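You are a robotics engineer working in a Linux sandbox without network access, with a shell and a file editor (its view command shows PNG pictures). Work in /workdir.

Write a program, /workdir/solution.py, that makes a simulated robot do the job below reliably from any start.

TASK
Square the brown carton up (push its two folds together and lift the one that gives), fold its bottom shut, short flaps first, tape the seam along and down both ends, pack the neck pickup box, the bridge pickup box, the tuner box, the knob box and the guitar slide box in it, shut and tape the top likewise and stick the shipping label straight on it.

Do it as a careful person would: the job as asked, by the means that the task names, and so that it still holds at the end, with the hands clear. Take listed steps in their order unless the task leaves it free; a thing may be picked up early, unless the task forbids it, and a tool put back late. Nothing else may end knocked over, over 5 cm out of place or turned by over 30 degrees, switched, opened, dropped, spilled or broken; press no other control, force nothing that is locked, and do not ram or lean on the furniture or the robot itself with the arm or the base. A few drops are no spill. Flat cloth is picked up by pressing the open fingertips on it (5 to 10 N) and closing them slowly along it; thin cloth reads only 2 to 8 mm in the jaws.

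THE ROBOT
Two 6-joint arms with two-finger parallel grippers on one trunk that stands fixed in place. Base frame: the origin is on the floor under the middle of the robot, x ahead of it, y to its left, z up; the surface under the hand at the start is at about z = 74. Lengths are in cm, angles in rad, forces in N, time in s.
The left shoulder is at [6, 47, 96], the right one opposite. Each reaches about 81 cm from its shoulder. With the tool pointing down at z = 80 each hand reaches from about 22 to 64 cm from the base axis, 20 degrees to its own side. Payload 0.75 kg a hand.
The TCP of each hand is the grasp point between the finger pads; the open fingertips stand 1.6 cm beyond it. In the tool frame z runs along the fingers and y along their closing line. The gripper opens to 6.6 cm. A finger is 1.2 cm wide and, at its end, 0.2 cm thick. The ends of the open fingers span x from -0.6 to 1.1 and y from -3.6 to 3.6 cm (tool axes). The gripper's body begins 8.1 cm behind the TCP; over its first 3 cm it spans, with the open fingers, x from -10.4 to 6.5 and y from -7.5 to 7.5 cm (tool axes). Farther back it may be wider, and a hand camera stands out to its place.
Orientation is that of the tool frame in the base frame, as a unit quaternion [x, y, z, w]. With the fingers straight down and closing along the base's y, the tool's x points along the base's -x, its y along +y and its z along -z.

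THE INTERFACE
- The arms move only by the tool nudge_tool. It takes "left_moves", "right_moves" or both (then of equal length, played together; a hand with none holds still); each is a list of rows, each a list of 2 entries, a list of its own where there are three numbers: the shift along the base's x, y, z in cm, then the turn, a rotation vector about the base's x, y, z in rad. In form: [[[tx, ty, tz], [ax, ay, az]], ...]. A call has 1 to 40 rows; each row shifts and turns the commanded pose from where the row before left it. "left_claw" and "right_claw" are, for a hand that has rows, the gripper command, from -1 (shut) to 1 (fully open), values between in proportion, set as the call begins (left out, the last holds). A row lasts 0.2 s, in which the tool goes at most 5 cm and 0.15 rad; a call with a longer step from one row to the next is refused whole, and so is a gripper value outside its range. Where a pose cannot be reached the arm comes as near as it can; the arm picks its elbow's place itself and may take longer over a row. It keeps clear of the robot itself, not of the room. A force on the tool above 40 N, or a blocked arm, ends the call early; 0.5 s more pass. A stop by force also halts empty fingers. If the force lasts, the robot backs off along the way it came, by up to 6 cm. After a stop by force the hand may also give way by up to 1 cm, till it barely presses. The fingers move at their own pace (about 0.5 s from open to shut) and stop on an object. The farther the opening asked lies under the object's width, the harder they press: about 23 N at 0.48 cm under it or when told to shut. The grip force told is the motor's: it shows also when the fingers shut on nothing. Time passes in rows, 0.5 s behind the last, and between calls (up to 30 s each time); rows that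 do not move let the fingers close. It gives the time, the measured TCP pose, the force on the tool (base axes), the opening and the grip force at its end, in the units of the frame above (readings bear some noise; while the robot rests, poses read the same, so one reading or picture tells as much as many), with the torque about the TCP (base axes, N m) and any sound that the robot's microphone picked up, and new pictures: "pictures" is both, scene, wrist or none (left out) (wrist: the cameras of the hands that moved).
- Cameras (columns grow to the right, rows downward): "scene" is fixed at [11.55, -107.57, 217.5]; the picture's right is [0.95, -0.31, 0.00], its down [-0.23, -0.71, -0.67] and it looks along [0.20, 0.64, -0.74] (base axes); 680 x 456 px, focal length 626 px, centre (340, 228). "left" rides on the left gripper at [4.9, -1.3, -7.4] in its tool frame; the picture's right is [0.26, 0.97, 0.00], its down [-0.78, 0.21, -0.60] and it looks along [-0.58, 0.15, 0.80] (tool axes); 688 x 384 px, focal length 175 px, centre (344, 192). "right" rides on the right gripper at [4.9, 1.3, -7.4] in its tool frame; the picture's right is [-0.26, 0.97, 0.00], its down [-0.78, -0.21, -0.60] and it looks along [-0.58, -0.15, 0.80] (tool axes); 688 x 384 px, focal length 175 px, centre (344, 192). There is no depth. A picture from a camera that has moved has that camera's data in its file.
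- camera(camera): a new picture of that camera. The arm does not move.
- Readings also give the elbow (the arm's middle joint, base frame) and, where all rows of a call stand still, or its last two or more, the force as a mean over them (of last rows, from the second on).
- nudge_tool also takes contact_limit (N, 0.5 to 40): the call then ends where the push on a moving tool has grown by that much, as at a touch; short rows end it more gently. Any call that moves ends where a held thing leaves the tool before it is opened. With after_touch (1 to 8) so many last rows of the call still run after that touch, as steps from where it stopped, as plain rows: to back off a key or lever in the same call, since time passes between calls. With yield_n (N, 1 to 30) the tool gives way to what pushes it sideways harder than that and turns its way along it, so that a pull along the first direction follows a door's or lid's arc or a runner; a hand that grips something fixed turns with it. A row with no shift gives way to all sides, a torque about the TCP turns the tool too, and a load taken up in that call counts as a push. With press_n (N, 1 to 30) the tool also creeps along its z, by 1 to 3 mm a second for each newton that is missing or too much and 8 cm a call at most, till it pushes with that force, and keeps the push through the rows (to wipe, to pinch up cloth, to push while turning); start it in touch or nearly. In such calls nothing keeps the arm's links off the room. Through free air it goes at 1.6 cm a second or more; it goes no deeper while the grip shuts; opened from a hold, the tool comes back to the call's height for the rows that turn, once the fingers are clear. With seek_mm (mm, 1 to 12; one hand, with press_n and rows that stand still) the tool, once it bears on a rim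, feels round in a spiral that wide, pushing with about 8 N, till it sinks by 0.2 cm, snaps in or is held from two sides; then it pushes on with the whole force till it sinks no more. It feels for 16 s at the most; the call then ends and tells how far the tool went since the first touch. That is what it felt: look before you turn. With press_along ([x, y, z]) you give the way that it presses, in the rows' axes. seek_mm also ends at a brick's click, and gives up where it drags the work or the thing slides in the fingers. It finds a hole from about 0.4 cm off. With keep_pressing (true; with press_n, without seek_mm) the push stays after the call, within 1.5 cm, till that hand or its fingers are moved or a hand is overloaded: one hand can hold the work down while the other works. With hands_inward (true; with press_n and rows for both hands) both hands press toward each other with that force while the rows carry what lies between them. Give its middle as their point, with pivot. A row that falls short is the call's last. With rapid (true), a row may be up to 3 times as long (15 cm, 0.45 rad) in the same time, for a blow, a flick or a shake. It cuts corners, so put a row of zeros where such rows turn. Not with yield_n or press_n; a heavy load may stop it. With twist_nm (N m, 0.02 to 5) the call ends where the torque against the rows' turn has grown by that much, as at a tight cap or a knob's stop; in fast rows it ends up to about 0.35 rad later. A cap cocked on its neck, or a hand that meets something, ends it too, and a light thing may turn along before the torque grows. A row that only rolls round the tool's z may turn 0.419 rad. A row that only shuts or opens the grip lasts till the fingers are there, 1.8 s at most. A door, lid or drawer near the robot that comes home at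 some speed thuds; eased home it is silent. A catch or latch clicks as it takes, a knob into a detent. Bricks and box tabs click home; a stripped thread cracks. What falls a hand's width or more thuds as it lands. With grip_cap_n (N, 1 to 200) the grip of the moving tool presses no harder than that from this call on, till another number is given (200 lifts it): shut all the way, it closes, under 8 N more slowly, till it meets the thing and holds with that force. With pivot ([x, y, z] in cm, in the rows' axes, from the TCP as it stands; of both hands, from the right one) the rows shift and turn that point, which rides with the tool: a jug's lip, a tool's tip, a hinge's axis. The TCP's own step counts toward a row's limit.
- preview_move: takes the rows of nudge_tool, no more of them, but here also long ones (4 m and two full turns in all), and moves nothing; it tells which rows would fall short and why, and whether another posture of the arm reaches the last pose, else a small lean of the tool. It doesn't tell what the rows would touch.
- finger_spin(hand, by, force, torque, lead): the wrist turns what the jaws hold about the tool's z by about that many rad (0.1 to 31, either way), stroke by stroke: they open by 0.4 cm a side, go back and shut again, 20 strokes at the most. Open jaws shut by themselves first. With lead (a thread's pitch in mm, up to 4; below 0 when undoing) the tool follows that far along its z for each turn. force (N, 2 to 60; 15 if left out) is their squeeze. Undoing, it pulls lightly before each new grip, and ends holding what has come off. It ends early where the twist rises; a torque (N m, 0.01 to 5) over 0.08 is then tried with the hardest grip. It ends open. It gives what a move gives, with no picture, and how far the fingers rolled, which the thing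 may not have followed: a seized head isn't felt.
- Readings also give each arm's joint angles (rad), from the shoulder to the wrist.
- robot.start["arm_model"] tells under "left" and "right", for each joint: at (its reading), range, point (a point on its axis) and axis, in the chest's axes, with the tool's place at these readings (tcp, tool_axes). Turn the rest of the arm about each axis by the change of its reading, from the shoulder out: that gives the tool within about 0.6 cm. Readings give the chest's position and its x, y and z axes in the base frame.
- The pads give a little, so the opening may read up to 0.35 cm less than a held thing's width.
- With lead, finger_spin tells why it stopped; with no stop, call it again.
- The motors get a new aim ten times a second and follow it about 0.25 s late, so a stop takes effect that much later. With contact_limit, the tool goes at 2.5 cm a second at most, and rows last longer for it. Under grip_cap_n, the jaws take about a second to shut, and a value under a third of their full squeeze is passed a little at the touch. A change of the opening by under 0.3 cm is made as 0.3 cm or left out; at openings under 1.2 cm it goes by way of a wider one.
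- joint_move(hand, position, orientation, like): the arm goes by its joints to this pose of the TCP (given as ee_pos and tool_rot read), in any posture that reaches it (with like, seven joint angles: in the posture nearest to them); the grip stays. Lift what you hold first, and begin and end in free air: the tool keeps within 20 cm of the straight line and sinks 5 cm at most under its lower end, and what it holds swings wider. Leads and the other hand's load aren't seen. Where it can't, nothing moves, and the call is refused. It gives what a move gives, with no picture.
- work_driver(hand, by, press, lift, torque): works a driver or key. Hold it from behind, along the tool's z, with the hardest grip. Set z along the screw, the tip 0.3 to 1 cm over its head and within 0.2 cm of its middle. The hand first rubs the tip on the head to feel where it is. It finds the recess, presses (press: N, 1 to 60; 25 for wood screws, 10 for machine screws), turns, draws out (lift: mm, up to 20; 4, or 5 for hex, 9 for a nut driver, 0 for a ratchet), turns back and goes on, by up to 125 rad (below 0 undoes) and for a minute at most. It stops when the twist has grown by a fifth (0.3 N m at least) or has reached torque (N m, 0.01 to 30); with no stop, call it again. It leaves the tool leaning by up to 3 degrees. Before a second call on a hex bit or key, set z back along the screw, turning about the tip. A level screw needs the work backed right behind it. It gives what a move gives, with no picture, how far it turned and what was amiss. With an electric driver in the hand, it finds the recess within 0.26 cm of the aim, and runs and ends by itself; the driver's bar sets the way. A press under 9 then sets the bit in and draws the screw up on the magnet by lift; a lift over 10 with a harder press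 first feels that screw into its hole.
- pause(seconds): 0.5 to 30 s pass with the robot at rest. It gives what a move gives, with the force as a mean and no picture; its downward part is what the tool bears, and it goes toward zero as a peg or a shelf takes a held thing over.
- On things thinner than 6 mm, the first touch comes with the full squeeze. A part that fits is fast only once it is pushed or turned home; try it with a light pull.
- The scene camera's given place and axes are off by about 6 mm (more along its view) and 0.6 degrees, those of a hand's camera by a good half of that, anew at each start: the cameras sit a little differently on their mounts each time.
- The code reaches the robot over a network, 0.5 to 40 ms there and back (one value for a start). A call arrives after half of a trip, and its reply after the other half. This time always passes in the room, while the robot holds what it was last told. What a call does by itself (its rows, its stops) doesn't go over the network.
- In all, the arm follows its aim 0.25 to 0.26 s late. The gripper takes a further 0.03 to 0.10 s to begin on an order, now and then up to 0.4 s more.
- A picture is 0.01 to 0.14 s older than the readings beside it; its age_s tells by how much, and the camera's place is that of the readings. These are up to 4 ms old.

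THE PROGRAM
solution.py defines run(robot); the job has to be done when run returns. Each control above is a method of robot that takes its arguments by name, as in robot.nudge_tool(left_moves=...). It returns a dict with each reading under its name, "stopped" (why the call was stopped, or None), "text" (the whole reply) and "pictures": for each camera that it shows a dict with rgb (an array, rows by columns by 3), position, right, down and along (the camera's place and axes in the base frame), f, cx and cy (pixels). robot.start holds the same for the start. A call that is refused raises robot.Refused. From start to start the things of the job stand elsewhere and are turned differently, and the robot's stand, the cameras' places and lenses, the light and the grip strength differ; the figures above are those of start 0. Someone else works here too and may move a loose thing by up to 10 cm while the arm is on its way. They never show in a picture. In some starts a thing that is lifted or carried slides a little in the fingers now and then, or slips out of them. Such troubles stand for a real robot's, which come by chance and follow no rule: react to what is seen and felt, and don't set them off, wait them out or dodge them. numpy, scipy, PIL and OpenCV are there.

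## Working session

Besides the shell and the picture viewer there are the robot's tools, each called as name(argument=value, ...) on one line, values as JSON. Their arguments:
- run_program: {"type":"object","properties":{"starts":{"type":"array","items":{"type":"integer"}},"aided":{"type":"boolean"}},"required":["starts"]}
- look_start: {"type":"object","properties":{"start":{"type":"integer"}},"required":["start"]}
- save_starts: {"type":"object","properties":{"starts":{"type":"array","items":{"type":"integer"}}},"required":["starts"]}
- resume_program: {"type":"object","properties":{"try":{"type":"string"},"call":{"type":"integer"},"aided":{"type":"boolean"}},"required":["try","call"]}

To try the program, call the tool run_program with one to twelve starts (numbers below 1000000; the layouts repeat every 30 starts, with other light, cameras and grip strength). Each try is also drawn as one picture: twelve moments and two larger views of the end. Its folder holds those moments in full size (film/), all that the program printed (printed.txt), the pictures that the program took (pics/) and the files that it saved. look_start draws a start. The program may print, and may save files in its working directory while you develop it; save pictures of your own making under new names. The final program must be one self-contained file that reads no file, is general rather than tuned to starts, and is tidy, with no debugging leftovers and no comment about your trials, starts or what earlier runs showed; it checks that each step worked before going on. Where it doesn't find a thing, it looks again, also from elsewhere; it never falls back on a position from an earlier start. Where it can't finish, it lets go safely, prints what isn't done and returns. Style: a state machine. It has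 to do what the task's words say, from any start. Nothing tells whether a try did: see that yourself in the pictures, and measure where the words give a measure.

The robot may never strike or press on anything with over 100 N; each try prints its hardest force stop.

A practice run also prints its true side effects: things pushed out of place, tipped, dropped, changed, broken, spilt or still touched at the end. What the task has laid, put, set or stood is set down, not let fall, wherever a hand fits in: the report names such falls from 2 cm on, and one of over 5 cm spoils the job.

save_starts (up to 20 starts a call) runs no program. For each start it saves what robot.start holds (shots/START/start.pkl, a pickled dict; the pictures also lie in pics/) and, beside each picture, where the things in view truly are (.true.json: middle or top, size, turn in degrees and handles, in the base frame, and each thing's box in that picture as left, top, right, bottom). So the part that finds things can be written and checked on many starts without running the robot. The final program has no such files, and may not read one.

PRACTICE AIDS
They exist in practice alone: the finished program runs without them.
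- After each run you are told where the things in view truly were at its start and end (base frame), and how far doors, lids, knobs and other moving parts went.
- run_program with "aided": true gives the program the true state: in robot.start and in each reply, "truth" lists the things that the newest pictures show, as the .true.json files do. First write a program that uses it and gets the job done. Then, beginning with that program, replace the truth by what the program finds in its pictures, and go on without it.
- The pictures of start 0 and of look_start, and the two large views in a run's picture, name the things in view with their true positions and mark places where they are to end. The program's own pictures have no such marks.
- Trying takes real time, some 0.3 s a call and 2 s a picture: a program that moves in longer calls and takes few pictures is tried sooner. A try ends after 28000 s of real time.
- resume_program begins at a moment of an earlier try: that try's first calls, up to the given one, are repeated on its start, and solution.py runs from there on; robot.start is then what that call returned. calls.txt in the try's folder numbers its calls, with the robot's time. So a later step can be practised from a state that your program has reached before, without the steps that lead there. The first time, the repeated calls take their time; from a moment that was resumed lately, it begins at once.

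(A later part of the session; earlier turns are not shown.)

```bash
cd /workdir && cat new/see.py new/things.py
```

```text
# ---------------------------------------------------------------- seeing

CAMERAS = HANDS + ('scene',)
NONE, CARD, ORANGE, YELLOW, RED, BLUE, GREEN, BLACK, WHITE = range(9)
# Per colour: the hue and its tolerance (degrees in the plane of log R/G and log B/G), and the least saturation.
TINTS = np.array([(0, 1, 9), (-58, 20, .19), (-62, 22, .3), (-80, 16, .3), (-6, 26, .28), (139, 35, .17),
                  (-148, 35, .19), (0, 1, 9), (0, 1, 9)], np.float32)


def likeness(shade, colour):
    """From -1 to 1: how much the log colours look like `colour`; 0 where the dark robot may hide it."""
    r, b, light = shade[..., 0] - shade[..., 1], shade[..., 2] - shade[..., 1], shade.mean(-1)
    hue, width, least = np.moveaxis(TINTS[colour], -1, 0)
    saturation, off = np.hypot(r, b), np.abs(wrap(np.degrees(np.arctan2(b, r)) - hue))
    grey = np.clip((.26 - saturation) / .1, 0, 1) * np.clip((r + .16) / .07, 0, 1)
    dark = np.clip((-.62 - light) / .25, 0, 1) * grey
    like = np.clip(np.minimum((saturation / least - 1) * 3, (1 - off / width) * 4), -1, 1)
    like = np.where(like < 0, like * (1 - dark), like)
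    like = np.where(colour == BLACK, 2 * np.clip((-.25 - light) / .35, 0, 1) * grey - 1, like)
    return np.where(colour == WHITE, 2 * np.clip((light + .5) / .3, 0, 1) * grey - 1, like)


class View:
    """A picture in log colours, with its camera's frame; `error` is how far that frame lies from the told one."""

    def __init__(self, picture, camera, arms):
        self.camera, self.arm, self.error = camera, arms.get(camera), np.zeros(6)
        self.told = Pose(picture['position'], np.array([picture[k] for k in ('right', 'down', 'along')]).T)
        self.f, self.centre = picture['f'], vec(picture['cx'], picture['cy']) - .5
        self.shade = np.log(cv2.GaussianBlur(picture['rgb'].astype(np.float32), (0, 0), .6) + 8)
        self.open = np.ones(self.shade.shape[:2], np.float32)
        self.pivot, self.posture = vec(45, 0, TABLE), np.zeros(6)
        if self.arm:
            hand = self.arm.nominal(self.arm.q)
            self.pivot, self.posture = hand(TIP), self.arm.q
            for finger in self.arm.fingers():
                self.hide(hand(finger))

    def frame(self, error=None):
        return amended(self.told, self.error if error is None else error, self.pivot)

    def project(self, points, error=None):
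        x = self.frame(error).local(points)
        return self.centre + self.f * x[..., :2] / np.maximum(x[..., 2:], .3)

    def hide(self, corners):
        """Leaves out of account what lies in line with a convex piece."""
        corners = corners[self.frame().local(corners)[:, 2] > 0]
        if len(corners) > 2:
            cv2.fillConvexPoly(self.open, cv2.convexHull(self.project(corners).clip(-5e3, 5e3).astype(np.int32)), 0)

    def rays(self, pixels):
        return np.concatenate([(pixels - self.centre) / self.f, np.ones_like(pixels[..., :1])], -1) @ self.frame().R.T

    def sample(self, image, pixels):
        return cv2.remap(image, (pixels if pixels.ndim == 3 else pixels[None]).astype(np.float32), None, cv2.INTER_LINEAR)

    def at(self, points):
        """The log colours seen at those of the points that are in the picture."""
        pixels = self.project(points)
        return self.sample(self.shade, pixels)[0][self.sample(self.open, pixels)[0] > .99]

    def shades(self, points):
        """The log colours seen at a grid of points; NaN where they are hidden."""
        pixels = self.project(points)
        return np.where(self.sample(self.open, pixels)[..., None] > .99, self.sample(self.shade, pixels), np.nan)

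    def table_tint(self):
        shades = self.at(grid((33, -40, TABLE), (66, 58, TABLE), (30, 60, 1)))
        light = shades.mean(1)
        white = np.median(shades[light >= np.percentile(light, 65)], 0)
        return white - white.mean()

    def balance(self, tint):
        """Makes the table's white zero."""
        self.shade -= tint + np.percentile(self.shade[::6, ::6].mean(2), 93)


# A shape is an array of flat faces. A face is four rows: its middle, two half axes, and (colour, roundness, 0).

def face(middle, a, b, colour, round_=0):
    return np.array([[middle, a, b, (colour, round_, 0)]], float)


def block(middle, size, colour):
    half = np.diag(size) / 2
    return np.vstack([face(middle + s * half[i], half[i - 1], half[i - 2], colour) for i in range(3) for s in (-1, 1)])


def drum(x, y, radius, low, high, colour, sides=16):
    """An upright cylinder."""
    out = [vec(np.cos(a), np.sin(a), 0) * radius for a in np.arange(sides) * 2 * np.pi / sides]
    wall = [face(vec(x, y, (low + high) / 2) + (a + b) / 2, (a - b) / 2, UP * (high - low) / 2, colour)
            for a, b in zip(out, out[1:] + out[:1])]
    return np.vstack(wall + [face((x, y, z), (radius, 0, 0), (0, radius, 0), colour, 1) for z in (low, high)])


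def posed(faces, pose):
    faces = faces.copy()
    faces[:, :3] = faces[:, :3] @ pose.R.T
    faces[:, 0] += pose.p
    return faces


def first_hits(faces, eye, rays, size=1.):
    """Per ray: the depth and the index of the first face that it meets (inf and -1 where there is none)."""
    duals = np.linalg.inv(np.stack([faces[:, 1], faces[:, 2], np.cross(faces[:, 1], faces[:, 2])], -1))
    start, way = np.einsum('fij,fj->if', duals, eye - faces[:, 0]), (duals @ rays.T).T.transpose(1, 0, 2)
    depth = -start[2] / np.where(np.abs(way[2]) < 1e-9, 1e-9, way[2])
    a, b = np.abs(start[0] + depth * way[0]), np.abs(start[1] + depth * way[1])
    depth = np.where((np.where(faces[:, 3, 1] > 0, np.hypot(a, b), np.maximum(a, b)) < size) & (depth > 0), depth, np.inf)
    return depth.min(1), np.where(np.isfinite(depth.min(1)), depth.argmin(1), -1)


class Outline:
    """Points on those edges of a shape that show in a view, each with its normal and the colours beside it."""

    def __init__(self, faces, view):
        eye, spots = view.frame(), []
        spacing = np.clip(np.linalg.norm(faces[:, 0] - eye.p, axis=1).min() * 4 / view.f, .3, 1.2)
        for i, (_, a, b, (_, round_, _)) in enumerate(faces):
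            n, m = (int(2 * np.linalg.norm(v) / spacing) + 1 for v in (a, b))
            if round_:
                t = np.arange(3 * n) * 2 * np.pi / (3 * n)
                spots.append(np.c_[t * 0 + i, np.cos(t), np.sin(t), -np.sin(t), np.cos(t)])
                continue
            for side in (-1, 1):
                s, t = (np.arange(n) + .5) * 2 / n - 1, (np.arange(m) + .5) * 2 / m - 1
                spots += [np.outer(s, (0, 1, 0, 0, 0)) + (i, 0, side, 1, 0), np.outer(t, (0, 0, 1, 0, 0)) + (i, side, 0, 0, 1)]
        self.spots = np.vstack(spots)
        points = self.points(faces)
        pixels, depth = view.project(points), eye.local(points)[:, 2]
        keep = np.flatnonzero((depth > 2.5) & (np.abs(pixels - view.centre) < view.centre + 25).all(1))
        keep = keep[first_hits(faces, eye.p, view.rays(pixels[keep]), .99)[0] > depth[keep] - .35]
        self.spots, points, pixels, depth = self.spots[keep], points[keep], pixels[keep], depth[keep]
        owner = faces[self.spots[:, 0].astype(int)]
        run = view.project(points + .01 * (owner[:, 1] * self.spots[:, 3:4] + owner[:, 2] * self.spots[:, 4:5])) - pixels
        normals = run[:, ::-1] * (1, -1) / (np.linalg.norm(run, axis=1, keepdims=True) + 1e-9)
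        beside = np.maximum(1.5, .22 * view.f / depth)[:, None] * normals
        (near, one), (far, other) = (first_hits(faces, eye.p, view.rays(pixels + s * beside)) for s in (-1, 1))
        facing = np.cross(faces[:, 1], faces[:, 2])
        facing /= np.linalg.norm(facing, axis=1, keepdims=True)
        colours = np.where(np.c_[one, other] < 0, NONE, faces[np.c_[one, other], 3, 0]).astype(int)
        step = np.abs(np.minimum(near, 1e4) - np.minimum(far, 1e4)) > 2
        shows = (one != other) & ((colours[:, 0] != colours[:, 1]) | step | (np.abs((facing[one] * facing[other]).sum(1)) < .87))
        keep = np.flatnonzero(shows)
        keep = keep[np.unique(np.c_[pixels // 4, np.abs(normals[:, 0]) > .7][keep], axis=0, return_index=True)[1]]
        self.spots, self.pixels, self.normals, self.colours = self.spots[keep], pixels[keep], normals[keep], colours[keep]
        self.noise = np.hypot(.6, .1 * view.f / depth[keep])
        edges = np.c_[self.spots[:, 0], np.round(self.spots[:, 3:]), np.trunc(self.spots[:, 1:3])]
        _, edge, points_on = np.unique(edges, axis=0, return_inverse=True, return_counts=True)
        self.share = np.minimum(.5, 3 / points_on[edge.ravel()])

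    def points(self, faces):
        owner = faces[self.spots[:, 0].astype(int)]
        return owner[:, 0] + owner[:, 1] * self.spots[:, 1:2] + owner[:, 2] * self.spots[:, 2:3]

    def evidence(self, view, reach):
        """Per point and per pixel of shift along its normal: how well the picture shows that edge, and if it can."""
        if not len(self.pixels):
            return np.zeros((2, 0, 2 * reach + 1), np.float32)
        line = self.pixels[:, None] + self.normals[:, None] * np.arange(-reach - 5, reach + 6)[:, None]
        aside = self.normals[:, None, ::-1] * (1.5, -1.5)
        shade = sum(view.sample(view.shade, line + s * aside) for s in (-1, 0, 1)) / 3
        slope = np.linalg.norm(shade[:, 6:-4] - shade[:, 4:-6], axis=2)
        edge = slope ** 2 / (slope ** 2 + .01) * (slope / (maximum_filter1d(slope, 7, 1) + 1e-6)) ** 2
        sides = []
        for colour in self.colours.T:
            like = uniform_filter1d(likeness(shade, colour[:, None]), 3, 1) * (colour[:, None] != NONE)
            sides.append((like[:, 2:-8], like[:, 8:-2]))
        (a, b), (c, d) = sides
        contrast = (a - b + d - c) / 2 / (self.colours != NONE).sum(1, keepdims=True)
        score = np.where(self.colours[:, :1] == self.colours[:, 1:], .7 * edge * np.maximum(0, np.minimum(a, b)),
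                         np.maximum(contrast, -.2) * (.4 + .6 * edge))
        clear = minimum_filter1d(view.sample(view.open, line), 7, 1)[:, 5:-5] > .99
        return np.array([np.where(clear, score, .15), clear], np.float32)


def support(faces, views, reach=1):
    """The summed evidence for a shape where it is, and the number of its edge points in sight."""
    found = [Outline(faces, view).evidence(view, reach) for view in views]
    return sum((e[0] * e[1]).max(1).sum() for e in found), sum(e[1, :, reach].sum() for e in found)


class Fit:
    """The most likely figures of `shape(figures)` near a guess, fitted along with the errors of the views."""

    def __init__(self, shape, guess, spread, views, errors, rounds=3):
        self.shape, self.views, self.n = shape, views, len(guess)
        mean, self.slack = errors.predict(views)
        self.free = np.flatnonzero(spread)
        self.prior, self.spread = np.r_[guess, mean], np.asarray(spread, float)[self.free]
        self.scale = block_diag(np.diag(self.spread), np.linalg.cholesky(self.slack))
        self.z, self.rng = np.zeros(len(self.scale)), np.random.default_rng(0)
        self.information, self.pull = np.zeros((len(self.z),) * 2), np.zeros(len(self.z))
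        for width in (1, .35, .15)[3 - rounds:] + (0, 0):
            slopes = self.linearise()
            if len(slopes) < 5:
                break
            if width:
                self.search(slopes @ self.scale, width)
            else:
                self.refine(slopes)
        self.apply()
        evidence, self.count = support(shape(self.figures), views)
        self.quality = evidence / (self.count + 8)
        self.merit = .4 * (evidence - .3 * self.count) - self.z @ self.z / 2
        self.doubt = np.zeros(self.n)
        doubts = self.scale @ np.linalg.solve(self.scale.T @ self.information @ self.scale + np.eye(len(self.z)), self.scale.T)
        self.doubt[self.free] = np.sqrt(np.diag(doubts))[:len(self.free)]

    def apply(self):
        x = self.prior.copy()
        x[np.r_[self.free, self.n:len(x)].astype(int)] += self.scale @ self.z
        self.figures = x[:self.n]
        for view, error in zip(self.views, x[self.n:].reshape(-1, 6)):
            view.error = error

    def linearise(self):
        """Per edge point and unknown: the pixels by which the point moves along its normal."""
        self.apply()
        faces = self.shape(self.figures)
        others = [self.shape(self.figures + .01 * (np.arange(self.n) == k)) for k in self.free]
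        self.outlines, by_figures, by_errors = [Outline(faces, view) for view in self.views], [], []
        for view, outline in zip(self.views, self.outlines):
            points = outline.points(faces)
            moved = [view.project(outline.points(other)) for other in others]
            moved += [view.project(points, view.error + .01 * e) for e in np.eye(6)]
            slopes = ((np.array(moved) - outline.pixels) * outline.normals).sum(2).T / .01
            by_figures.append(slopes[:, :-6])
            by_errors.append(slopes[:, -6:])
        return np.hstack([np.vstack(by_figures), block_diag(*by_errors)])

    def evidence(self, reach):
        return np.hstack([outline.evidence(view, reach) for view, outline in zip(self.views, self.outlines)])

    def search(self, slopes, width):
        """Draws ever closer samples round the best ones, in the directions that show most."""
        strength, ways = np.linalg.eigh(slopes.T @ slopes)
        ways = ways[:, -max(1, min(14, (strength * width ** 2 > 40).sum())):]
        slopes, n = (slopes @ ways).astype(np.float32), ways.shape[1]
        at, mean, scatter = self.z @ ways, np.zeros(n), np.eye(n) * width ** 2
        reach = int(np.clip(2.5 * width * np.percentile(np.linalg.norm(slopes, axis=1), 80), 5, 70))
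        table = np.pad(self.evidence(reach)[0], ((0, 0), (1, 1)))
        starts = np.arange(len(table)) * table.shape[1]
        for _ in range(5 + n // 2):
            blur = np.median(np.sqrt(((slopes @ scatter) * slopes).sum(1))) / 3
            soft = gaussian_filter1d(maximum_filter1d(table, 1 + 2 * int(blur / 2), 1), max(blur / 2, .5), 1).ravel()
            tries = self.rng.multivariate_normal(mean, scatter, 150 + 40 * n, method='cholesky')
            shifts = np.clip(tries.astype(np.float32) @ slopes.T + reach + 1.5, 0, 2 * reach + 2)
            merit = .4 * soft[starts + shifts.astype(int)].sum(1) - ((at + tries) ** 2).sum(1) / 2
            best = tries[np.argsort(-merit)[:len(tries) // 9]]
            scatter = .3 * scatter + .7 * (best - mean).T @ (best - mean) / len(best) + 1e-8 * np.eye(n)
            mean = best.mean(0)
        self.z = self.z + ways @ mean

    def refine(self, slopes):
        """A step of least squares towards the nearest edges in the pictures."""
        score, clear = self.evidence(5)
        rows, k = np.arange(len(score)), (score * (1 - np.linspace(-1, 1, 11) ** 2 / 2))[:, 1:-1].argmax(1) + 1
        a, peak, b = (score[rows, k + i] for i in (-1, 0, 1))
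        shift = k - 5 + np.clip((a - b) / 2 / np.minimum(a - 2 * peak + b, -1e-3), -.5, .5)
        noise = np.concatenate([outline.noise for outline in self.outlines])
        share = np.concatenate([outline.share for outline in self.outlines])
        trust, scaled, step = np.clip((peak - .3) / .4, 0, 1) * clear[rows, k] * share / noise ** 2, slopes @ self.scale, 0 * self.z
        for _ in range(3):
            weight = trust / (1 + ((shift - scaled @ step) / (1.5 * noise)) ** 2)
            step = np.linalg.solve(scaled.T * weight @ scaled + np.eye(len(step)), scaled.T * weight @ shift - self.z)
        self.information, self.pull = slopes.T * weight @ slopes, slopes.T * weight @ (shift + scaled @ self.z)
        self.z = self.z + step

    def lesson(self):
        """What the fit tells of the views' errors alone: the information and its pull from their prior."""
        n = len(self.free)
        own = self.information[:n, :n] + np.diag(self.spread ** -2)
        carry = self.information[n:, :n] @ np.linalg.inv(own)
        return self.information[n:, n:] - carry @ self.information[:n, n:], self.pull[n:] - carry @ self.pull[:n]


class Errors:
    """What the sightings have shown of the errors of arms and cameras: a Gaussian process over the postures."""
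    JOINTS, DRIFT = vec(.75, .3, .3, 1.8, 1.1, 1.9), vec(.4, .35, .3, .6, .6, .6)
    MOUNT = {'scene': vec(.45, .45, .8, .45, .45, .45), 'left': vec(.2, .2, .3, .3, .3, .3), 'right': vec(.2, .2, .3, .3, .3, .3)}
    NOISE = vec(.08, .08, .08, .15, .15, .15)

    def __init__(self, arms):
        self.arms, self.weights, self.known = arms, np.zeros(0), np.zeros((0, 0))
        self.sites = np.zeros(0, int), np.zeros((0, 6)), np.zeros((0, 36))

    def site(self, view):
        """The view's camera and posture, and how its error follows from the fixed errors of joints and mount."""
        k, R, lever = CAMERAS.index(view.camera), view.told.R, view.pivot - view.told.p
        basis = np.zeros((6, 3, 12))
        basis[:, k, 6:] = np.block([[R, np.cross(np.radians(R.T), lever).T], [0 * R, R]]) * self.MOUNT[view.camera]
        if view.arm:
            basis[:, k, :6] = view.arm.jacobian(view.posture) * self.JOINTS
        return np.array([k]), view.posture[None], basis.reshape(6, 36)

    def kernel(self, a, b):
        alike = (a[0][:, None] == b[0]) * (b[0] < 2) * kinship(a[1], b[1])
        return a[2] @ b[2].T + np.kron(alike, np.diag(self.DRIFT ** 2))

    def predict(self, views):
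        """The mean and the covariance of the views' errors."""
        sites = [np.concatenate(part) for part in zip(*[view.site for view in views])]
        link = self.kernel(self.sites, sites)
        noise = np.concatenate([self.NOISE * view.unrest for view in views])
        return link.T @ self.weights, self.kernel(sites, sites) - link.T @ self.known @ link + np.diag(noise ** 2)

    def learn(self, views, information, pull):
        sites = [np.concatenate(part) for part in zip(*[view.site for view in views])]
        n, damping = len(pull), np.linalg.inv(np.eye(len(pull)) + information @ self.predict(views)[1])
        gain = np.vstack([-self.known @ self.kernel(self.sites, sites), np.eye(n)])
        self.weights = np.pad(self.weights, (0, n)) + gain @ damping @ pull
        self.known = np.pad(self.known, (0, n)) + gain @ (damping @ information) @ gain.T
        self.sites = cameras, postures, basis = [np.concatenate(part) for part in zip(self.sites, sites)]
        for k, arm in enumerate(self.arms.values()):
            arm.offsets = np.radians(self.JOINTS * (basis.T @ self.weights)[12 * k:12 * k + 6])
            arm.postures, arm.drifts = postures[cameras == k], self.weights.reshape(-1, 6)[cameras == k] * self.DRIFT ** 2


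def likely_places(views, colour, patches, height, area, yaws, count=3):
    """The best few (x, y, yaw) for a level pattern, found by laying it over a map of the area in each view.

    The pattern is made of rectangles (x, y, length, width, weight), the later ones over the earlier.
    """
    cell, patches = .5, np.array(patches, float)
    cells = np.stack(np.meshgrid(*[np.arange(lo - 8, hi + 8, cell) for lo, hi in zip(*area)], [height], indexing='ij'), -1)[:, :, 0]
    n = int(np.hypot(*(np.abs(patches[:, :2]) + patches[:, 2:4] / 2).max(0)) / cell) + 1
    offsets, stencils = np.stack(np.mgrid[-n:n + 1, -n:n + 1], -1) * cell, []
    for yaw in yaws:
        within = (np.abs((offsets @ Rz(yaw)[:2, :2])[:, :, None] - patches[:, :2]) < patches[:, 2:4] / 2).all(3)
        owner = (within * np.arange(1, len(patches) + 1)).max(2)
        stencils.append(sum(weight * (owner == i + 1) / (owner == i + 1).sum() for i, weight in enumerate(patches[:, 4])))
    scores, sight = 0, .3
    for view in views:
        pixels = view.project(cells)
        seen = view.sample(view.open, pixels) * (view.frame().local(cells)[..., 2] > 1)
        like = (seen * (likeness(view.sample(view.shade, pixels), colour) + 1) / 2).astype(np.float32)
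        like = cv2.morphologyEx(like, cv2.MORPH_CLOSE, np.ones((3, 3))) if colour == BLACK else np.maximum(0, 2 * like - 1)
        like += (1 - seen) * cv2.blur(like, (n, n)) / (cv2.blur(seen, (n, n)) + .05)
        scores += np.array([cv2.dilate(cv2.filter2D(like, -1, stencil), np.ones((3, 3))) for stencil in stencils])
        sight += cv2.blur(seen, (n, n))
    best, turns, places = cv2.blur(scores.max(0) / sight, (3, 3)), scores.argmax(0), []
    best *= ((cells[..., :2] > area[0]) & (cells[..., :2] < area[1])).all(2)
    while len(places) < count and best.max() > .15:
        at = np.unravel_index(best.argmax(), best.shape)
        places.append(np.r_[cells[at][:2], yaws[turns[at]]])
        best[np.linalg.norm(cells - cells[at], axis=2) < 4] = -1
    return places


def ringed(length, width, x=0., y=0.):
    """The pattern of a rectangle that stands out from what is round it."""
    return [(x, y, length + 5, width + 5, -1), (x, y, length + 1, width + 1, 0), (x, y, length, width, 1)]


def carton_faces(angle, upper, lower):
    """The carton in its level frame: walls at `angle`, and both ends' flaps (left, right, near, far) so far folded."""
    s, c = np.sin(np.radians(angle)), np.cos(np.radians(angle))
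    short, long = vec(s, -c, 0), vec(0, 1, 0)
    walls = [(long * 11.15 + (.15 * c, 0, 0), short, vec(c, s, 0)), (-long * 11.15 - (.15 * c, 0, 0), short, -vec(c, s, 0)),
             (-short * 8.15 - (.15 * c, 0, 0), long, vec(-1, 0, 0)), (short * 8.15 + (.15 * c, 0, 0), long, vec(1, 0, 0))]
    faces = []
    for i, (middle, along, out) in enumerate(walls):
        wall, flap, hinge = (8.27, 7.8, 4.75) if i < 2 else (11.27, 11.1, 5.1)
        faces.append((middle + out * .12, along * wall, UP * hinge, (CARD, 0, 0)))
        for end, fold in ((UP, np.radians(upper[i])), (-UP, np.radians(lower[i]))):
            run, rise = end * np.cos(fold) - out * np.sin(fold), out * np.cos(fold) + end * np.sin(fold)
            faces.append((middle + end * (hinge - .05) + rise * .12 + run * 4, along * flap, run * 4, (CARD, 0, 0)))
    return np.array(faces, float)


# ---------------------------------------------------------------- the things

LONG, WIDE, DEEP, FLAP = 22.6, 16.6, 10.1, 8.0
ON_SKIRT, ON_BOTTOM = DEEP / 2 + FLAP + .05, DEEP / 2 + .2
LEFT_HALF, RIGHT_HALF, BOTH_HALVES = ((22, 0), (74, 76)), ((26, -76), (74, 0)), ((20, -30), (70, 45))
STICKER = face((0, 0, 0), (3.8, 0, 0), (0, 5.7, 0), WHITE)


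def level_pose(x, y, yaw, height=0.):
    return Pose((x, y, TABLE + height), Rz(yaw))


def figures_of(pose):
    return vec(pose.p[0], pose.p[1], pose.yaw)


def tube_faces(f):
    """The lying carton, by the (x, y, yaw) of its lowest wall and the angle of its walls."""
    s, c = np.sin(np.radians(f[3])), np.cos(np.radians(f[3]))
    middle = Pose((8.15 * c, 0, 8.15 * s + .15 * c + .15), [[0, -1, 0], [0, 0, -1], [1, 0, 0]])
    return posed(carton_faces(f[3], (0,) * 4, (0,) * 4), level_pose(*f[:3]) @ middle)


class Thing:
    """Something that lies level on the table: how it looks, how it is searched for, and where it was last seen."""

    def __init__(self, name, faces, height, solids, colour, pattern, top, area, yaws, leeway):
        self.name, self.faces, self.height, self.solids = name, faces, height, solids
        self.search = colour, pattern, TABLE + top, area, np.arange(*yaws)
        self.spread, self.pose = (1.3, 1.3, leeway), None

    def shape(self, figures):
        return posed(self.faces, level_pose(*figures, self.height))

    def guesses(self, views):
        return likely_places(views, *self.search) + ([figures_of(self.pose)] if self.pose else [])

    def adopt(self, figures):
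        self.pose = level_pose(*figures[:3], self.height)

    def boxes(self):
        return [(self.pose @ Pose(middle), size) for middle, size in self.solids] if self.pose else []


class Tube(Thing):
    """The carton while it lies on a wall, with its other walls at `angle` to that one."""

    def __init__(self):
        super().__init__('flat carton', None, 0, [((8, 0, 0), (38, 26, 3))], CARD, ringed(38, 26, 8), .6, BOTH_HALVES, (-140, -39, 5), 4)
        self.spread, self.angle = self.spread + (0,), 2.

    def shape(self, figures):
        return tube_faces(figures)

    def guesses(self, views):
        return [np.r_[guess, self.angle] for guess in super().guesses(views)]


class Item(Thing):
    """A box to pack. `berth` tells what it lies on, and the (y, lean) where it goes down and where it ends."""

    def __init__(self, name, colour, size, hand, berth):
        super().__init__(name, None, size[2] / 2, [((0, 0, 0), size)], colour, ringed(*size[:2]), .7 * size[2],
                         LEFT_HALF if hand == 'left' else RIGHT_HALF, (0, 180, 15), 22)
        self.colour, self.size, self.hand, self.berth = colour, size, hand, berth
        self.spread, self.tumbled = self.spread + (0, 0, 0), False

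    def shape(self, figures):
        return posed(block((0, 0, 0), figures[3:], self.colour), level_pose(*figures[:3], figures[5] / 2))

    def guesses(self, views):
        a, b, c = sorted(self.size, reverse=True)
        sizes = [(a, b, c), (a, c, b), (b, c, a)] if self.tumbled else [self.size]
        return [np.r_[guess + (0, 0, turn), size] for guess in super().guesses(views) for size in sizes
                for turn in ((0, 90) if size[0] - size[1] < 1 else (0,))]

    def adopt(self, figures):
        self.size, self.height = figures[3:], figures[5] / 2
        self.solids = [((0, 0, 0), self.size)]
        super().adopt(figures)

    def corners(self, pose, n=2):
        return pose(grid(np.divide(self.size, -2), np.divide(self.size, 2), n))


def the_gun():
    faces = np.vstack([block((-8.95, -1.8, .1), (12.7, 2.1, 2.9), RED), drum(3.5, .72, 5.45, -2.35, 2.55, ORANGE),
                       face((3.5, .72, 2.6), (3.8, 0, 0), (0, 3.8, 0), RED, 1), drum(13.9, -5, 1.3, -2.35, 2.5, ORANGE, 8)])
    return Thing('tape gun', faces, 2.9, [((6.7, 0, 0), (17.4, 12.5, 5.8)), ((-9, -1.8, 0), (12.7, 2.4, 3.6))],
                 RED, [(-3, 0, 30, 14, -1), (-9, -1.8, 12, 3, .55), (3.5, .7, 6, 6, .45)], 5, RIGHT_HALF, (-180, 180, 10), 7)


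def the_label():
    faces = np.vstack([block((0, 2.6, -3.8), (12, 11.8, 7.4), BLACK), STICKER])
    return Thing('shipping label', faces, 7.5, [((0, 2.6, -3.75), (12, 11.8, 7.5)), ((0, 0, -.5), (7.6, 11.4, 1))],
                 BLACK, [(0, 2.6, 17, 17, -.2), (0, 2.6, 12, 11.8, 1), (0, 0, 7.6, 11.4, -.8)], 7.5, ((35, 15), (74, 66)),
                 (-135, -44, 15), 14)


def the_items():
    return [Item('neck pickup box', BLUE, (8.5, 5, 3.6), 'left', (0, (-1, 6), (-3.5, 10))),
            Item('bridge pickup box', RED, (8.5, 5, 3.6), 'left', (0, (3.5, 0), (-1.5, 7))),
            Item('tuner box', GREEN, (9, 5.2, 3.4), 'left', (0, (5.3, -5), (4.8, -3))),
            Item('knob box', YELLOW, (5.5, 5, 2.6), 'left', (3.5, (4, 0), (4, 0))),
            Item('guitar slide box', BLACK, (7.2, 3, 3), 'right', (3.6, (-2, 0), (-2, 0)))]


class Carton:
    """The upright carton: its level frame (y along its length), its walls' angle, and the flaps above and below."""

    def __init__(self, frame, upper, lower):
        self.frame, self.angle, self.upper, self.lower = frame, 90., vec(*upper), vec(*lower)

    @property
    def on_skirt(self):
        return self.lower.max() < 45

    def figures(self):
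        return np.r_[figures_of(self.frame), self.frame.p[2], self.angle, self.upper, self.lower]

    def spread(self, loose, flaps):
        """How far the figures may be off: the place by `loose` cm, the upper flaps by `flaps` degrees."""
        return np.r_[loose, loose, 3.5 * loose, .1, 2.5 * self.on_skirt, np.broadcast_to(flaps, 4), [3 * self.on_skirt] * 4]

    @staticmethod
    def shape(f):
        return posed(carton_faces(f[4], f[5:9], f[9:13]), Pose((f[0], f[1], f[3]), Rz(f[2])))

    def adopt(self, f):
        self.frame, self.angle, self.upper = Pose((f[0], f[1], self.frame.p[2]), Rz(f[2])), f[4], f[5:9].copy()


def clearance(points, boxes):
    """The least distance of the points from any of the boxes (frame, size)."""
    outs = [np.abs(frame.local(points)) - np.divide(size, 2) for frame, size in boxes]
    return min([(np.linalg.norm(np.maximum(out, 0), axis=1) + np.minimum(out.max(1), 0)).min() for out in outs], default=99.)
```

```bash
cd /workdir && cat new/eyes.py new/handle.py new/square.py
```

```text
STAND = Pose((0, 0, 41.5)), (32, 130, 83)
REST = {'left': place((36, 36, 102), tool(-25, 10)), 'right': place((34, -62, 100), tool(-28, 10))}
VANTAGES = [{'left': REST['left'], 'right': place((38, -24, 102), tool(25, 10))},
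            {'left': place((48, 22, 98), tool(-30, 15)), 'right': place((46, -50, 98), tool(0, 15))},
            {'left': place((44, 50, 98), tool(10, 15)), 'right': place((44, -10, 100), tool(45, 15))}]


class Eyes(Body):
    """The robot with its cameras, and what it has seen."""

    def __init__(self, robot):
        super().__init__(robot)
        self.errors, self.tints, self.views = Errors(self.arm), {}, []
        self.flat, self.gun, self.label, self.items, self.carton = Tube(), the_gun(), the_label(), the_items(), None

    def look(self, *cameras, loaded=()):
        """New views, with the arms left out of them. A `loaded` hand bears on something, which bends its arm."""
        views = []
        for camera in cameras or CAMERAS:
            view = View(self.robot.camera(camera=camera)['pictures'][camera], camera, self.arm)
            view.site, view.unrest = self.errors.site(view), 3.5 if camera in loaded else 1
            view.error = self.errors.predict([view])[0]
            for arm in self.arm.values():
                for piece in arm.pieces() if arm is not view.arm else ():
                    view.hide(piece)
            if camera not in self.tints:
                self.tints[camera] = view.table_tint()
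            view.balance(self.tints[camera])
            views.append(view)
        return views

    def best_fit(self, shape, guesses, spread, views):
        """The best of the fits from several guesses, or None where none of them is borne out."""
        fits = [Fit(shape, guess, spread, views, self.errors) for guess in guesses]
        return max((fit for fit in fits if fit.merit > 3 and fit.quality > .36), key=lambda fit: fit.merit, default=None)

    def learn(self, fit):
        """Corrects the arms and cameras by a clear sighting."""
        if fit.quality > .48:
            self.errors.learn(fit.views, *fit.lesson())
        for view in fit.views:
            view.error = self.errors.predict([view])[0]

    def pick_out(self, thing, views):
        """Finds a thing anywhere in the views; gives its pose, or None."""
        fit = self.best_fit(thing.shape, thing.guesses(views), thing.spread, views)
        if fit:
            self.learn(fit)
            thing.adopt(fit.figures)
            return thing.pose

    def spot(self, thing, *cameras):
        """Where a thing is now, seen from where the hands are."""
        if not self.pick_out(thing, self.look(*cameras)):
            raise Failed('the %s is not to be seen' % thing.name)
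        return thing.pose

    def rest(self, *hands):
        """Takes hands up and out of the way."""
        hands = hands or HANDS
        for h in hands:
            if self.arm[h].aim[4] < 0:
                self.swing(h, REST[h], 1)
        self.travel(95, **{h: REST[h] for h in hands})

    def find(self, thing, *hands):
        """Looks for a thing from where the hands are, then from other places with the free `hands`."""
        for vantage in [None] + VANTAGES:
            if vantage:
                self.travel(95, **{h: vantage[h] for h in hands})
            if self.pick_out(thing, self.look('scene', *hands)):
                return thing.pose
        raise Failed('the %s is not to be found' % thing.name)

    def close_on(self, thing, hover, *hands):
        """Has the hands `hover` at a thing, and again if it turns out to have moved; gives its pose."""
        for _ in range(4):
            expected = thing.pose
            hover(expected)
            shift, turn = self.spot(thing, 'scene', *hands).gap(expected)
            if shift < 1.5 and abs(wrap(np.degrees(turn), 180)) < 10:
                return thing.pose
        raise Failed('the %s keeps moving' % thing.name)

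    def see_tube(self, *angles, loaded=()):
        """The angle of the lying carton's walls, looked for near the given ones."""
        guesses, views = [np.r_[figures_of(self.flat.pose), a] for a in angles], self.look(loaded=loaded)
        fit = self.best_fit(tube_faces, guesses, (1, 1, 3, 9), views) or self.best_fit(tube_faces, guesses, (4, 4, 12, 12), views)
        if not fit:
            raise Failed('the carton is not lying as it should')
        self.learn(fit)
        self.flat.adopt(fit.figures)
        self.flat.angle = max(2., fit.figures[3])
        return self.flat.angle

    def see_wall(self):
        """Finds the wall on the left, where the table's white ends."""
        ys, score = np.arange(52, 90, .25), 0
        for view in self.look('scene', 'left'):
            shade = view.shades(np.stack(np.broadcast_arrays(np.arange(30., 76), ys[:, None], TABLE), -1))
            drop = shade[:-6] - shade[6:]
            score += np.nan_to_num(np.clip(3 * drop[..., 1] - 2 * drop[..., 2], -.1, .15) * (shade[:-6].mean(-1) > -.6)).mean(1)
        self.left.wall = ys[score.argmax() + 3] + 1

    def see_carton(self, *cameras, flaps=None, loaded=(), survey=False):
        """The frame of the upright carton, whose upper `flaps` are about as given. A `survey` tries all their angles."""
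        carton, views = self.carton, self.look(*cameras, loaded=loaded)
        if flaps is not None:
            carton.upper = vec(*flaps)
        guess, spread = carton.figures(), carton.spread(1.3, 9)
        fit = self.best_fit(carton.shape, [guess], spread, views)
        if not fit or fit.quality < .5:
            places = likely_places(views, CARD, ringed(WIDE, LONG), carton.frame.p[2] + 3, BOTH_HALVES, np.arange(-60, 61, 15), 2)
            places += [guess[:3] + (0, 0, turn) for turn in (-20, -10, 0, 10, 20)]
            fit = self.best_fit(carton.shape, [np.r_[p, guess[3:]] for p in places], carton.spread(2, 14), views)
        if fit and (survey or fit.quality < .5):
            fit = self.best_fit(carton.shape, [self.scan_flaps(fit)], carton.spread(.5, 5), views)
        if not fit:
            raise Failed('the carton is not to be seen')
        self.learn(fit)
        carton.adopt(fit.figures)
        self.views = views
        return carton.frame

    def scan_flaps(self, fit):
        """The figures of a fit, with each upper flap at the angle that the views bear out best."""
        fit.apply()
        figures = fit.figures.copy()
        for k in (7, 8, 5, 6):
            def merit(angle):
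                evidence, count = support(Carton.shape(np.r_[figures[:k], angle, figures[k + 1:]]), fit.views, 3)
                return evidence - .45 * count - 4 * (angle != figures[k])
            figures[k] = max([figures[k], *range(-60, 96, 7)], key=merit)
        return figures

    def obstacles(self, *others):
        """The boxes that hold the robot's stand, the wall and everything on the table but the `others`."""
        boxes = [box for thing in [self.flat, self.gun, self.label] + self.items if thing not in others for box in thing.boxes()]
        boxes += [STAND, (Pose((50, self.left.wall + 10, TABLE)), (200, 20, 200))]
        return boxes + ([(self.carton.frame, (29, 33, 22))] if self.carton else [])


# ---------------------------------------------------------------- moving the gun and the boxes

PARK = Pose((52, -64, TABLE + 2.9), Rz(-50))
PITCH = 8


class Handling(Eyes):
    """Picks things up and sets them down. `load` is the hand that holds something, and how to set that down."""
    load = grasp = None

    def take_gun(self, grasps, bound_for):
        """Grips the gun with that one of the `grasps` which leaves the arm freest here and where the gun is bound for."""
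        def ease(grasp):
            holds = [pose @ grasp + UP * z for pose in (self.gun.pose, bound_for) for z in (0, 10)]
            return min(.3, *[min(self.right.margin(p), self.right.solve(p)[4]) if self.right.solve(p) is not None else -1 for p in holds])

        def hover(pose):
            self.grasp = max(grasps, key=ease)
            self.travel(87, right=pose @ self.grasp + UP * 4.5, right_claw=claw(5))
        self.find(self.gun, 'right')
        hold = self.close_on(self.gun, hover, 'right') @ self.grasp
        self.reach(right=[hold + UP * 3.5, hold], step=1)
        self.clamp('right', 1.5, 3, self.gun.name)
        self.load = 'right', lambda: self.lay_gun(PARK)
        self.move(right=[hold + UP * 2, hold + UP * 7], step=1.5, holding=True)

    def lay_gun(self, spot):
        hold = spot @ self.grasp
        self.travel(84, right=hold + UP * 2, holding=True)
        self.press('right', 5, rows=16)
        self.grip(right=5)
        self.load, self.gun.pose = None, spot
        self.move(right=self.right.goal + UP * 7)

    def move_gun(self, spot):
        self.take_gun([Pose((-4.7, -1.78, .3), tool(0, tilt)) for tilt in (35, 28, 42, 20, 50, 12)], spot)
        self.lay_gun(spot)
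        shift, turn = self.spot(self.gun, 'scene', 'right').gap(spot)
        self.rest('right')
        if shift > 3 or turn > .25:
            raise Failed('the tape gun is not where it should lie')

    def plan_grasp(self, item):
        """The plainest grasp of a box that is in reach and clear of the rest: the tool pose in the box's frame."""
        arm, (length, width, height), obstacles = self.arm[item.hand], item.size, self.obstacles(item)
        points, out = hand_points(min(6.6, width + 2)), heading(item.pose.p - arm.shoulder)
        least, best = np.inf, None
        for turn, along, pitch, lean in product((0, 180), np.linspace(-1, 1, 5) * (length / 2 - 1.9), (8, 2, 14, -4, 20, -12, 32, 45),
                                                sorted(range(-36, 37, 6), key=abs)):
            twist = abs(wrap(item.pose.yaw + turn - out))
            cost = twist / 60 + along ** 2 / 2 + ((pitch - PITCH) / 6) ** 2 + (lean / 8) ** 2
            if twist > 135 or cost > least:
                continue
            grasp = Pose(R=Rz(turn)) @ Pose((along, 0, height / 2 - .1 - abs(lean) / 40 - abs(pitch - PITCH) / 50), Rx(lean) @ tool(0, pitch))
            hold = item.pose @ grasp
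            if min(arm.margin(hold), arm.margin(hold + UP * 4), arm.margin(back_off(hold, 8))) < .08:
                continue
            cost += 30 * max(0, 1.4 - clearance(np.vstack([back_off(hold, by)(points) for by in (0, 2, 4)]), obstacles)) ** 2
            if cost < least:
                least, best = cost, grasp
        if not best:
            raise Failed('the %s is out of reach' % item.name)
        return best

    def pick(self, item):
        """Takes a box off the table."""
        hand, arm = item.hand, self.arm[item.hand]

        def hover(pose):
            hold = pose @ self.plan_grasp(item)
            self.travel(94 if self.carton else 87, **{hand: back_off(hold, 8), hand + '_claw': claw(item.size[1] + 2)})
            self.reach(**{hand: back_off(hold, 4.2)}, step=1.5)
        self.find(item, hand)
        origin = self.close_on(item, hover, hand)
        self.grasp = self.plan_grasp(item)
        hold = origin @ self.grasp
        if hold.gap(arm.goal)[1] > .3:
            self.move(**{hand: [back_off(arm.goal, 2), back_off(hold, 6)]})
        self.reach(**{hand: back_off(hold, 3.5)}, step=1.5)
        self.move(**{hand: hold}, step=1)
        self.clamp(hand, item.size[1] - .8, item.size[1] + .9, item.name)
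        self.load, item.tumbled = (hand, lambda: self.set_down(item, origin)), True
        self.move(**{hand: [hold + UP * 1.5, back_off(hold, 6)]}, holding=True)

    def set_down(self, item, spot):
        hand, end = item.hand, spot @ self.grasp
        self.travel(94 if self.carton else 88, **{hand: end + UP * 4}, holding=True)
        self.move(**{hand: end + UP * .8}, holding=True)
        self.press(hand, 5, rows=6)
        self.grip(**{hand: item.size[1] + 1.6})
        self.load, item.pose = None, spot
        self.move(**{hand: [back_off(end, 4), back_off(end, 6) + UP * 5]})

    def free_spot(self, item, inner):
        """The nearest free spot for the held box that is in easy reach and `inner` cm or more to its hand's side."""
        arm, side, obstacles = self.arm[item.hand], SIDE[item.hand], self.obstacles(item)
        points, view = hand_points(min(6.6, item.size[1] + 2)), self.look('scene')[0]
        least, best = np.inf, None
        for x, y, turn in grid((36, inner, -60), (60, 56, 60), 13):
            p = vec(x, y * side, item.pose.p[2])
            spot = Pose(p, Rz(heading(p - arm.shoulder) + turn + 180 * (abs(heading(self.grasp.R[:, 0])) < 90)))
            cost = np.linalg.norm(p - item.pose.p) / 10 + (turn / 40) ** 2 + max(0, np.linalg.norm((p - arm.shoulder)[:2]) - 53)
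            if cost > least or (item.corners(spot)[:, 1] * side).min() < inner or arm.margin(spot @ self.grasp + UP * 4) < .08:
                continue
            swept = np.vstack([back_off(spot @ self.grasp, by)(points) for by in (0, 4)])
            cost += 10 * max(0, 3 - clearance(item.corners(spot, 4), obstacles)) + 30 * max(0, 1.4 - clearance(swept, obstacles))
            cost += (view.at(item.corners(spot, 4) * (1, 1, 0) + TABLE * UP).mean(1) < -1.1).sum() / 4
            if cost < least:
                least, best = cost, spot
        if not best:
            raise Failed('there is no room for the %s' % item.name)
        return best

    def move_aside(self, item, inner):
        self.pick(item)
        self.set_down(item, self.free_spot(item, inner))
        self.spot(item, 'scene', item.hand)
        item.tumbled = False
        self.rest(item.hand)


# ---------------------------------------------------------------- squaring the carton and standing it up

BENCH, MIDDLE = level_pose(50.5, 2, -90), level_pose(42, 0, 0)
FLAT_MIDDLE = Pose((8, 0, 0))
OUTER = {'left': vec(.25, 3.3, 1.6), 'right': vec(.25, -3.3, 1.6)}


def on_fold(hand, out, v, w):
    """The open hand with its outer fingertip `out` cm beside a fold of the flat carton, in the frame of its middle."""
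    return place((-SIDE[hand] * (19 + out), v, w), tool(20, 24, -105) if hand == 'left' else tool(155, 20, 100), OUTER[hand])


def pinch(hand, bend=0., back=0.):
    """A hand on an upper short flap of the upright carton, bent inward by `bend` degrees."""
    s = SIDE[hand]
    return Pose((2.5, s * 11.15, 4.7), Rx(s * bend)) @ Pose((0, 0, 5.6 + back), tool(0, -14))


class Squaring(Handling):
    def fold_points(self, v):
        """What the hands sweep when they take the flat carton by its folds, `v` cm off their middles."""
        middle = self.flat.pose @ FLAT_MIDDLE
        return np.vstack([(middle @ on_fold(h, 1.8, v, w))(hand_points(6.6)) for h in HANDS for w in (0, 3)])

    def fold_place(self):
        """Where along the folds the hands have most room."""
        obstacles = self.obstacles(self.flat)
        return max((0, -1.5, 1.5, -3, 3, -4.5, -6), key=lambda v: min(1.5, clearance(self.fold_points(v), obstacles)) - abs(v) / 8)

    def push_flat(self):
        """Pushes the flat carton away from what hems in its left fold."""
        at = lambda pose, out, w: place(pose(-11 - out, 0, w), tool(pose.yaw, -5))
        flat = self.close_on(self.flat, lambda pose: self.travel(87, left=at(pose, 2, 2.5), left_claw=-1), 'left')
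        self.move(left=at(flat, 2, 1.3))
        floor = self.feel('left')
        self.move(left=[at(flat, 2, floor + .35), at(flat, -5, floor + .35)], step=.6, free=False)
        self.move(left=[at(flat, -4, floor + 1), at(flat, -4, 9)])
        self.spot(self.flat, 'scene', 'left')

    def carry_flat(self):
        """Pushes the two folds together and carries the flat carton between them to the bench."""
        v = self.fold_place()
        at = lambda hand, frame, out, w: frame @ on_fold(hand, out, v, w)
        hover = lambda pose: self.travel(86, **{h: at(h, pose @ FLAT_MIDDLE, 1.8, 2) for h in HANDS}, left_claw=1, right_claw=1)
        now, want = self.close_on(self.flat, hover, *HANDS) @ FLAT_MIDDLE, BENCH @ FLAT_MIDDLE
        self.move(**{h: at(h, now, 1.5, 1.3) for h in HANDS})
        floor = {h: self.feel(h, OUTER[h]) for h in HANDS}
        if max(floor.values()) > 1.8:
            raise Failed('something lies beside the folds')
        both = lambda frames, out, w: {h: [at(h, f, out, floor[h] + w) for f in frames] for h in HANDS}
        self.press('left', 5, rows=3, keep=True)
        self.move(right=at('right', now, 1.5, floor['right'] + .35))
        now = now @ Pose((-1.3, 0, 0))
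        self.move(right=at('right', now, -1, floor['right'] + .35), step=.5, free=False)
        self.move(left=at('left', now, -.5, floor['left'] + .2), step=.4, free=False)
        half = Pose((now.p[0], (now.p[1] + want.p[1]) / 2, TABLE), now.R)
        self.move(**both([now] + [half.toward(want, t) for t in np.linspace(0, 1, 5)], -.7, 1.75), step=.9, free=False)
        self.move(**both([want], -.35, .7), step=.5, free=False)
        self.flat.pose = BENCH
        self.move(**{h: [at(h, want, 2, floor[h] + 1), at(h, want, 2, 4)] for h in HANDS}, step=1)
        self.spot(self.flat)

    def pin_flat(self, height):
        """Slips the left fingertips between the layers, `height` cm over the table, and pins the lower layer down."""
        pin = lambda pose, v, w: place(pose(2.5, v, w), tool(pose.yaw + 90, 48, 90))
        anchor = lambda pose: place(pose(6, 3, 2.8), tool(48, 32))
        hover = lambda pose: self.travel(84, left=pin(pose, -14.6, 2), right=anchor(pose), left_claw=-1, right_claw=-1)
        flat = self.close_on(self.flat, hover, *HANDS)
        self.press('right', 10, keep=True)
        self.move(left=pin(flat, -14.4, 1.2))
        floor = self.feel('left')
        self.reach(left=pin(flat, -14, floor + height), tolerance=.12)
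        self.move(left=pin(flat, -11.8, floor + height), step=.3, free=False)
        self.press('left', 6, unit(flat.R[:, 1] - UP))
        self.press('left', 12, keep=True, rows=8)
        self.move(right=self.right.goal + UP * 4)

    def lift_fold(self):
        """Lifts the free fold and leads it over and back, until the walls stay square; gives whether it gave."""
        flat = self.flat.pose
        along, fingers = flat.R[:, 0], lambda tilt: tool(flat.yaw + 160, tilt, 105)
        beside = lambda w: place(flat(28.8, -3, w), fingers(20), OUTER['right'])
        self.travel(80, right=beside(1.5), right_claw=1)
        floor = self.feel('right', OUTER['right'])

        def arc(angle):
            t = min(1, angle / 45)
            return place(flat(vec(11, -3, floor) + Ry(-angle) @ vec(15.5 - 2 * t, 0, -.15 * t)),
                         fingers(np.interp(angle, (0, 30, 90, 150), (20, 50, 50, 32))), OUTER['right'])
        self.move(right=beside(floor + .3))
        self.move(right=arc(0) + UP * .2 - along * .3, step=.5, free=False)
        self.move(right=[arc(a) for a in (5, 10, 15, 20, 30)], step=.7, free=False)
        try:
            gave = self.see_tube(28, 15, 3, loaded=HANDS) > 18
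        except Failed:
            gave = False
        if not gave:
            self.move(right=[arc(a) for a in (20, 10, 3)] + [beside(floor + 1)], step=.7)
        angle, far = 30, 135
        for _ in range(5 * gave):
            self.move(right=[arc(a) for a in np.linspace(angle, far, 9)], step=1.3, free=False, wait=15)
            self.move(right=[arc(a) for a in np.linspace(far, 68, 8)], step=.9, free=False)
            angle, rest = 68, self.see_tube(88, 78, loaded=['left'])
            if rest > 88:
                break
        back = flat.R[:, 1] * -4
        self.move(left=[self.left.goal + UP * .4, self.left.goal + UP * .6 + back], step=.6)
        self.move(right=self.right.goal + along * 4, left=self.left.goal + UP * 5)
        return gave

    def stand_up(self):
        """Takes the lying carton by two short flaps and stands it on the other end's flaps."""
        def lying():
            angle = np.radians(self.see_tube(90))
            return Pose(self.flat.pose(8.15 * np.cos(angle), 0, 8.3), Rz(self.flat.pose.yaw + 90) @ Ry(-90))
        both = lambda *frames, **how: {h: [f @ pinch(h, **how) for f in frames] for h in HANDS}
        self.travel(92, **{h: p[0] for h, p in both(lying(), back=6).items()}, left_claw=claw(5), right_claw=claw(5))
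        start, end = lying(), MIDDLE + UP * ON_SKIRT
        self.reach(**both(start, back=5), step=1.2)
        self.reach(**both(start), step=1.2)
        self.grip(left=0, right=0, wait=6)
        a, b = (frame + UP * (TABLE + 17 - frame.p[2]) for frame in (start, end))
        self.move(**both(a), step=1.2)
        self.move(**{h: [(a.toward(b, t) - UP * 2 * t ** 3) @ pinch(h, -25 * t ** 3) for t in np.linspace(0, 1, 10)[1:]] for h in HANDS},
                  step=1.5, turn=.08)
        self.move(**both(end, bend=-25), step=.6, free=False)
        self.flat.pose, self.carton = None, Carton(end, (-6, -6, 0, 0), (0, 0, 0, 0))
        loose = {h: end @ Pose(pinch(h, -3).p, pinch(h, -25).R) for h in HANDS}
        self.move(**loose, step=.8, left_claw=1, right_claw=1)
        self.move(**{h: p + UP * 5.5 for h, p in loose.items()}, step=1.2)
        self.see_carton()
```

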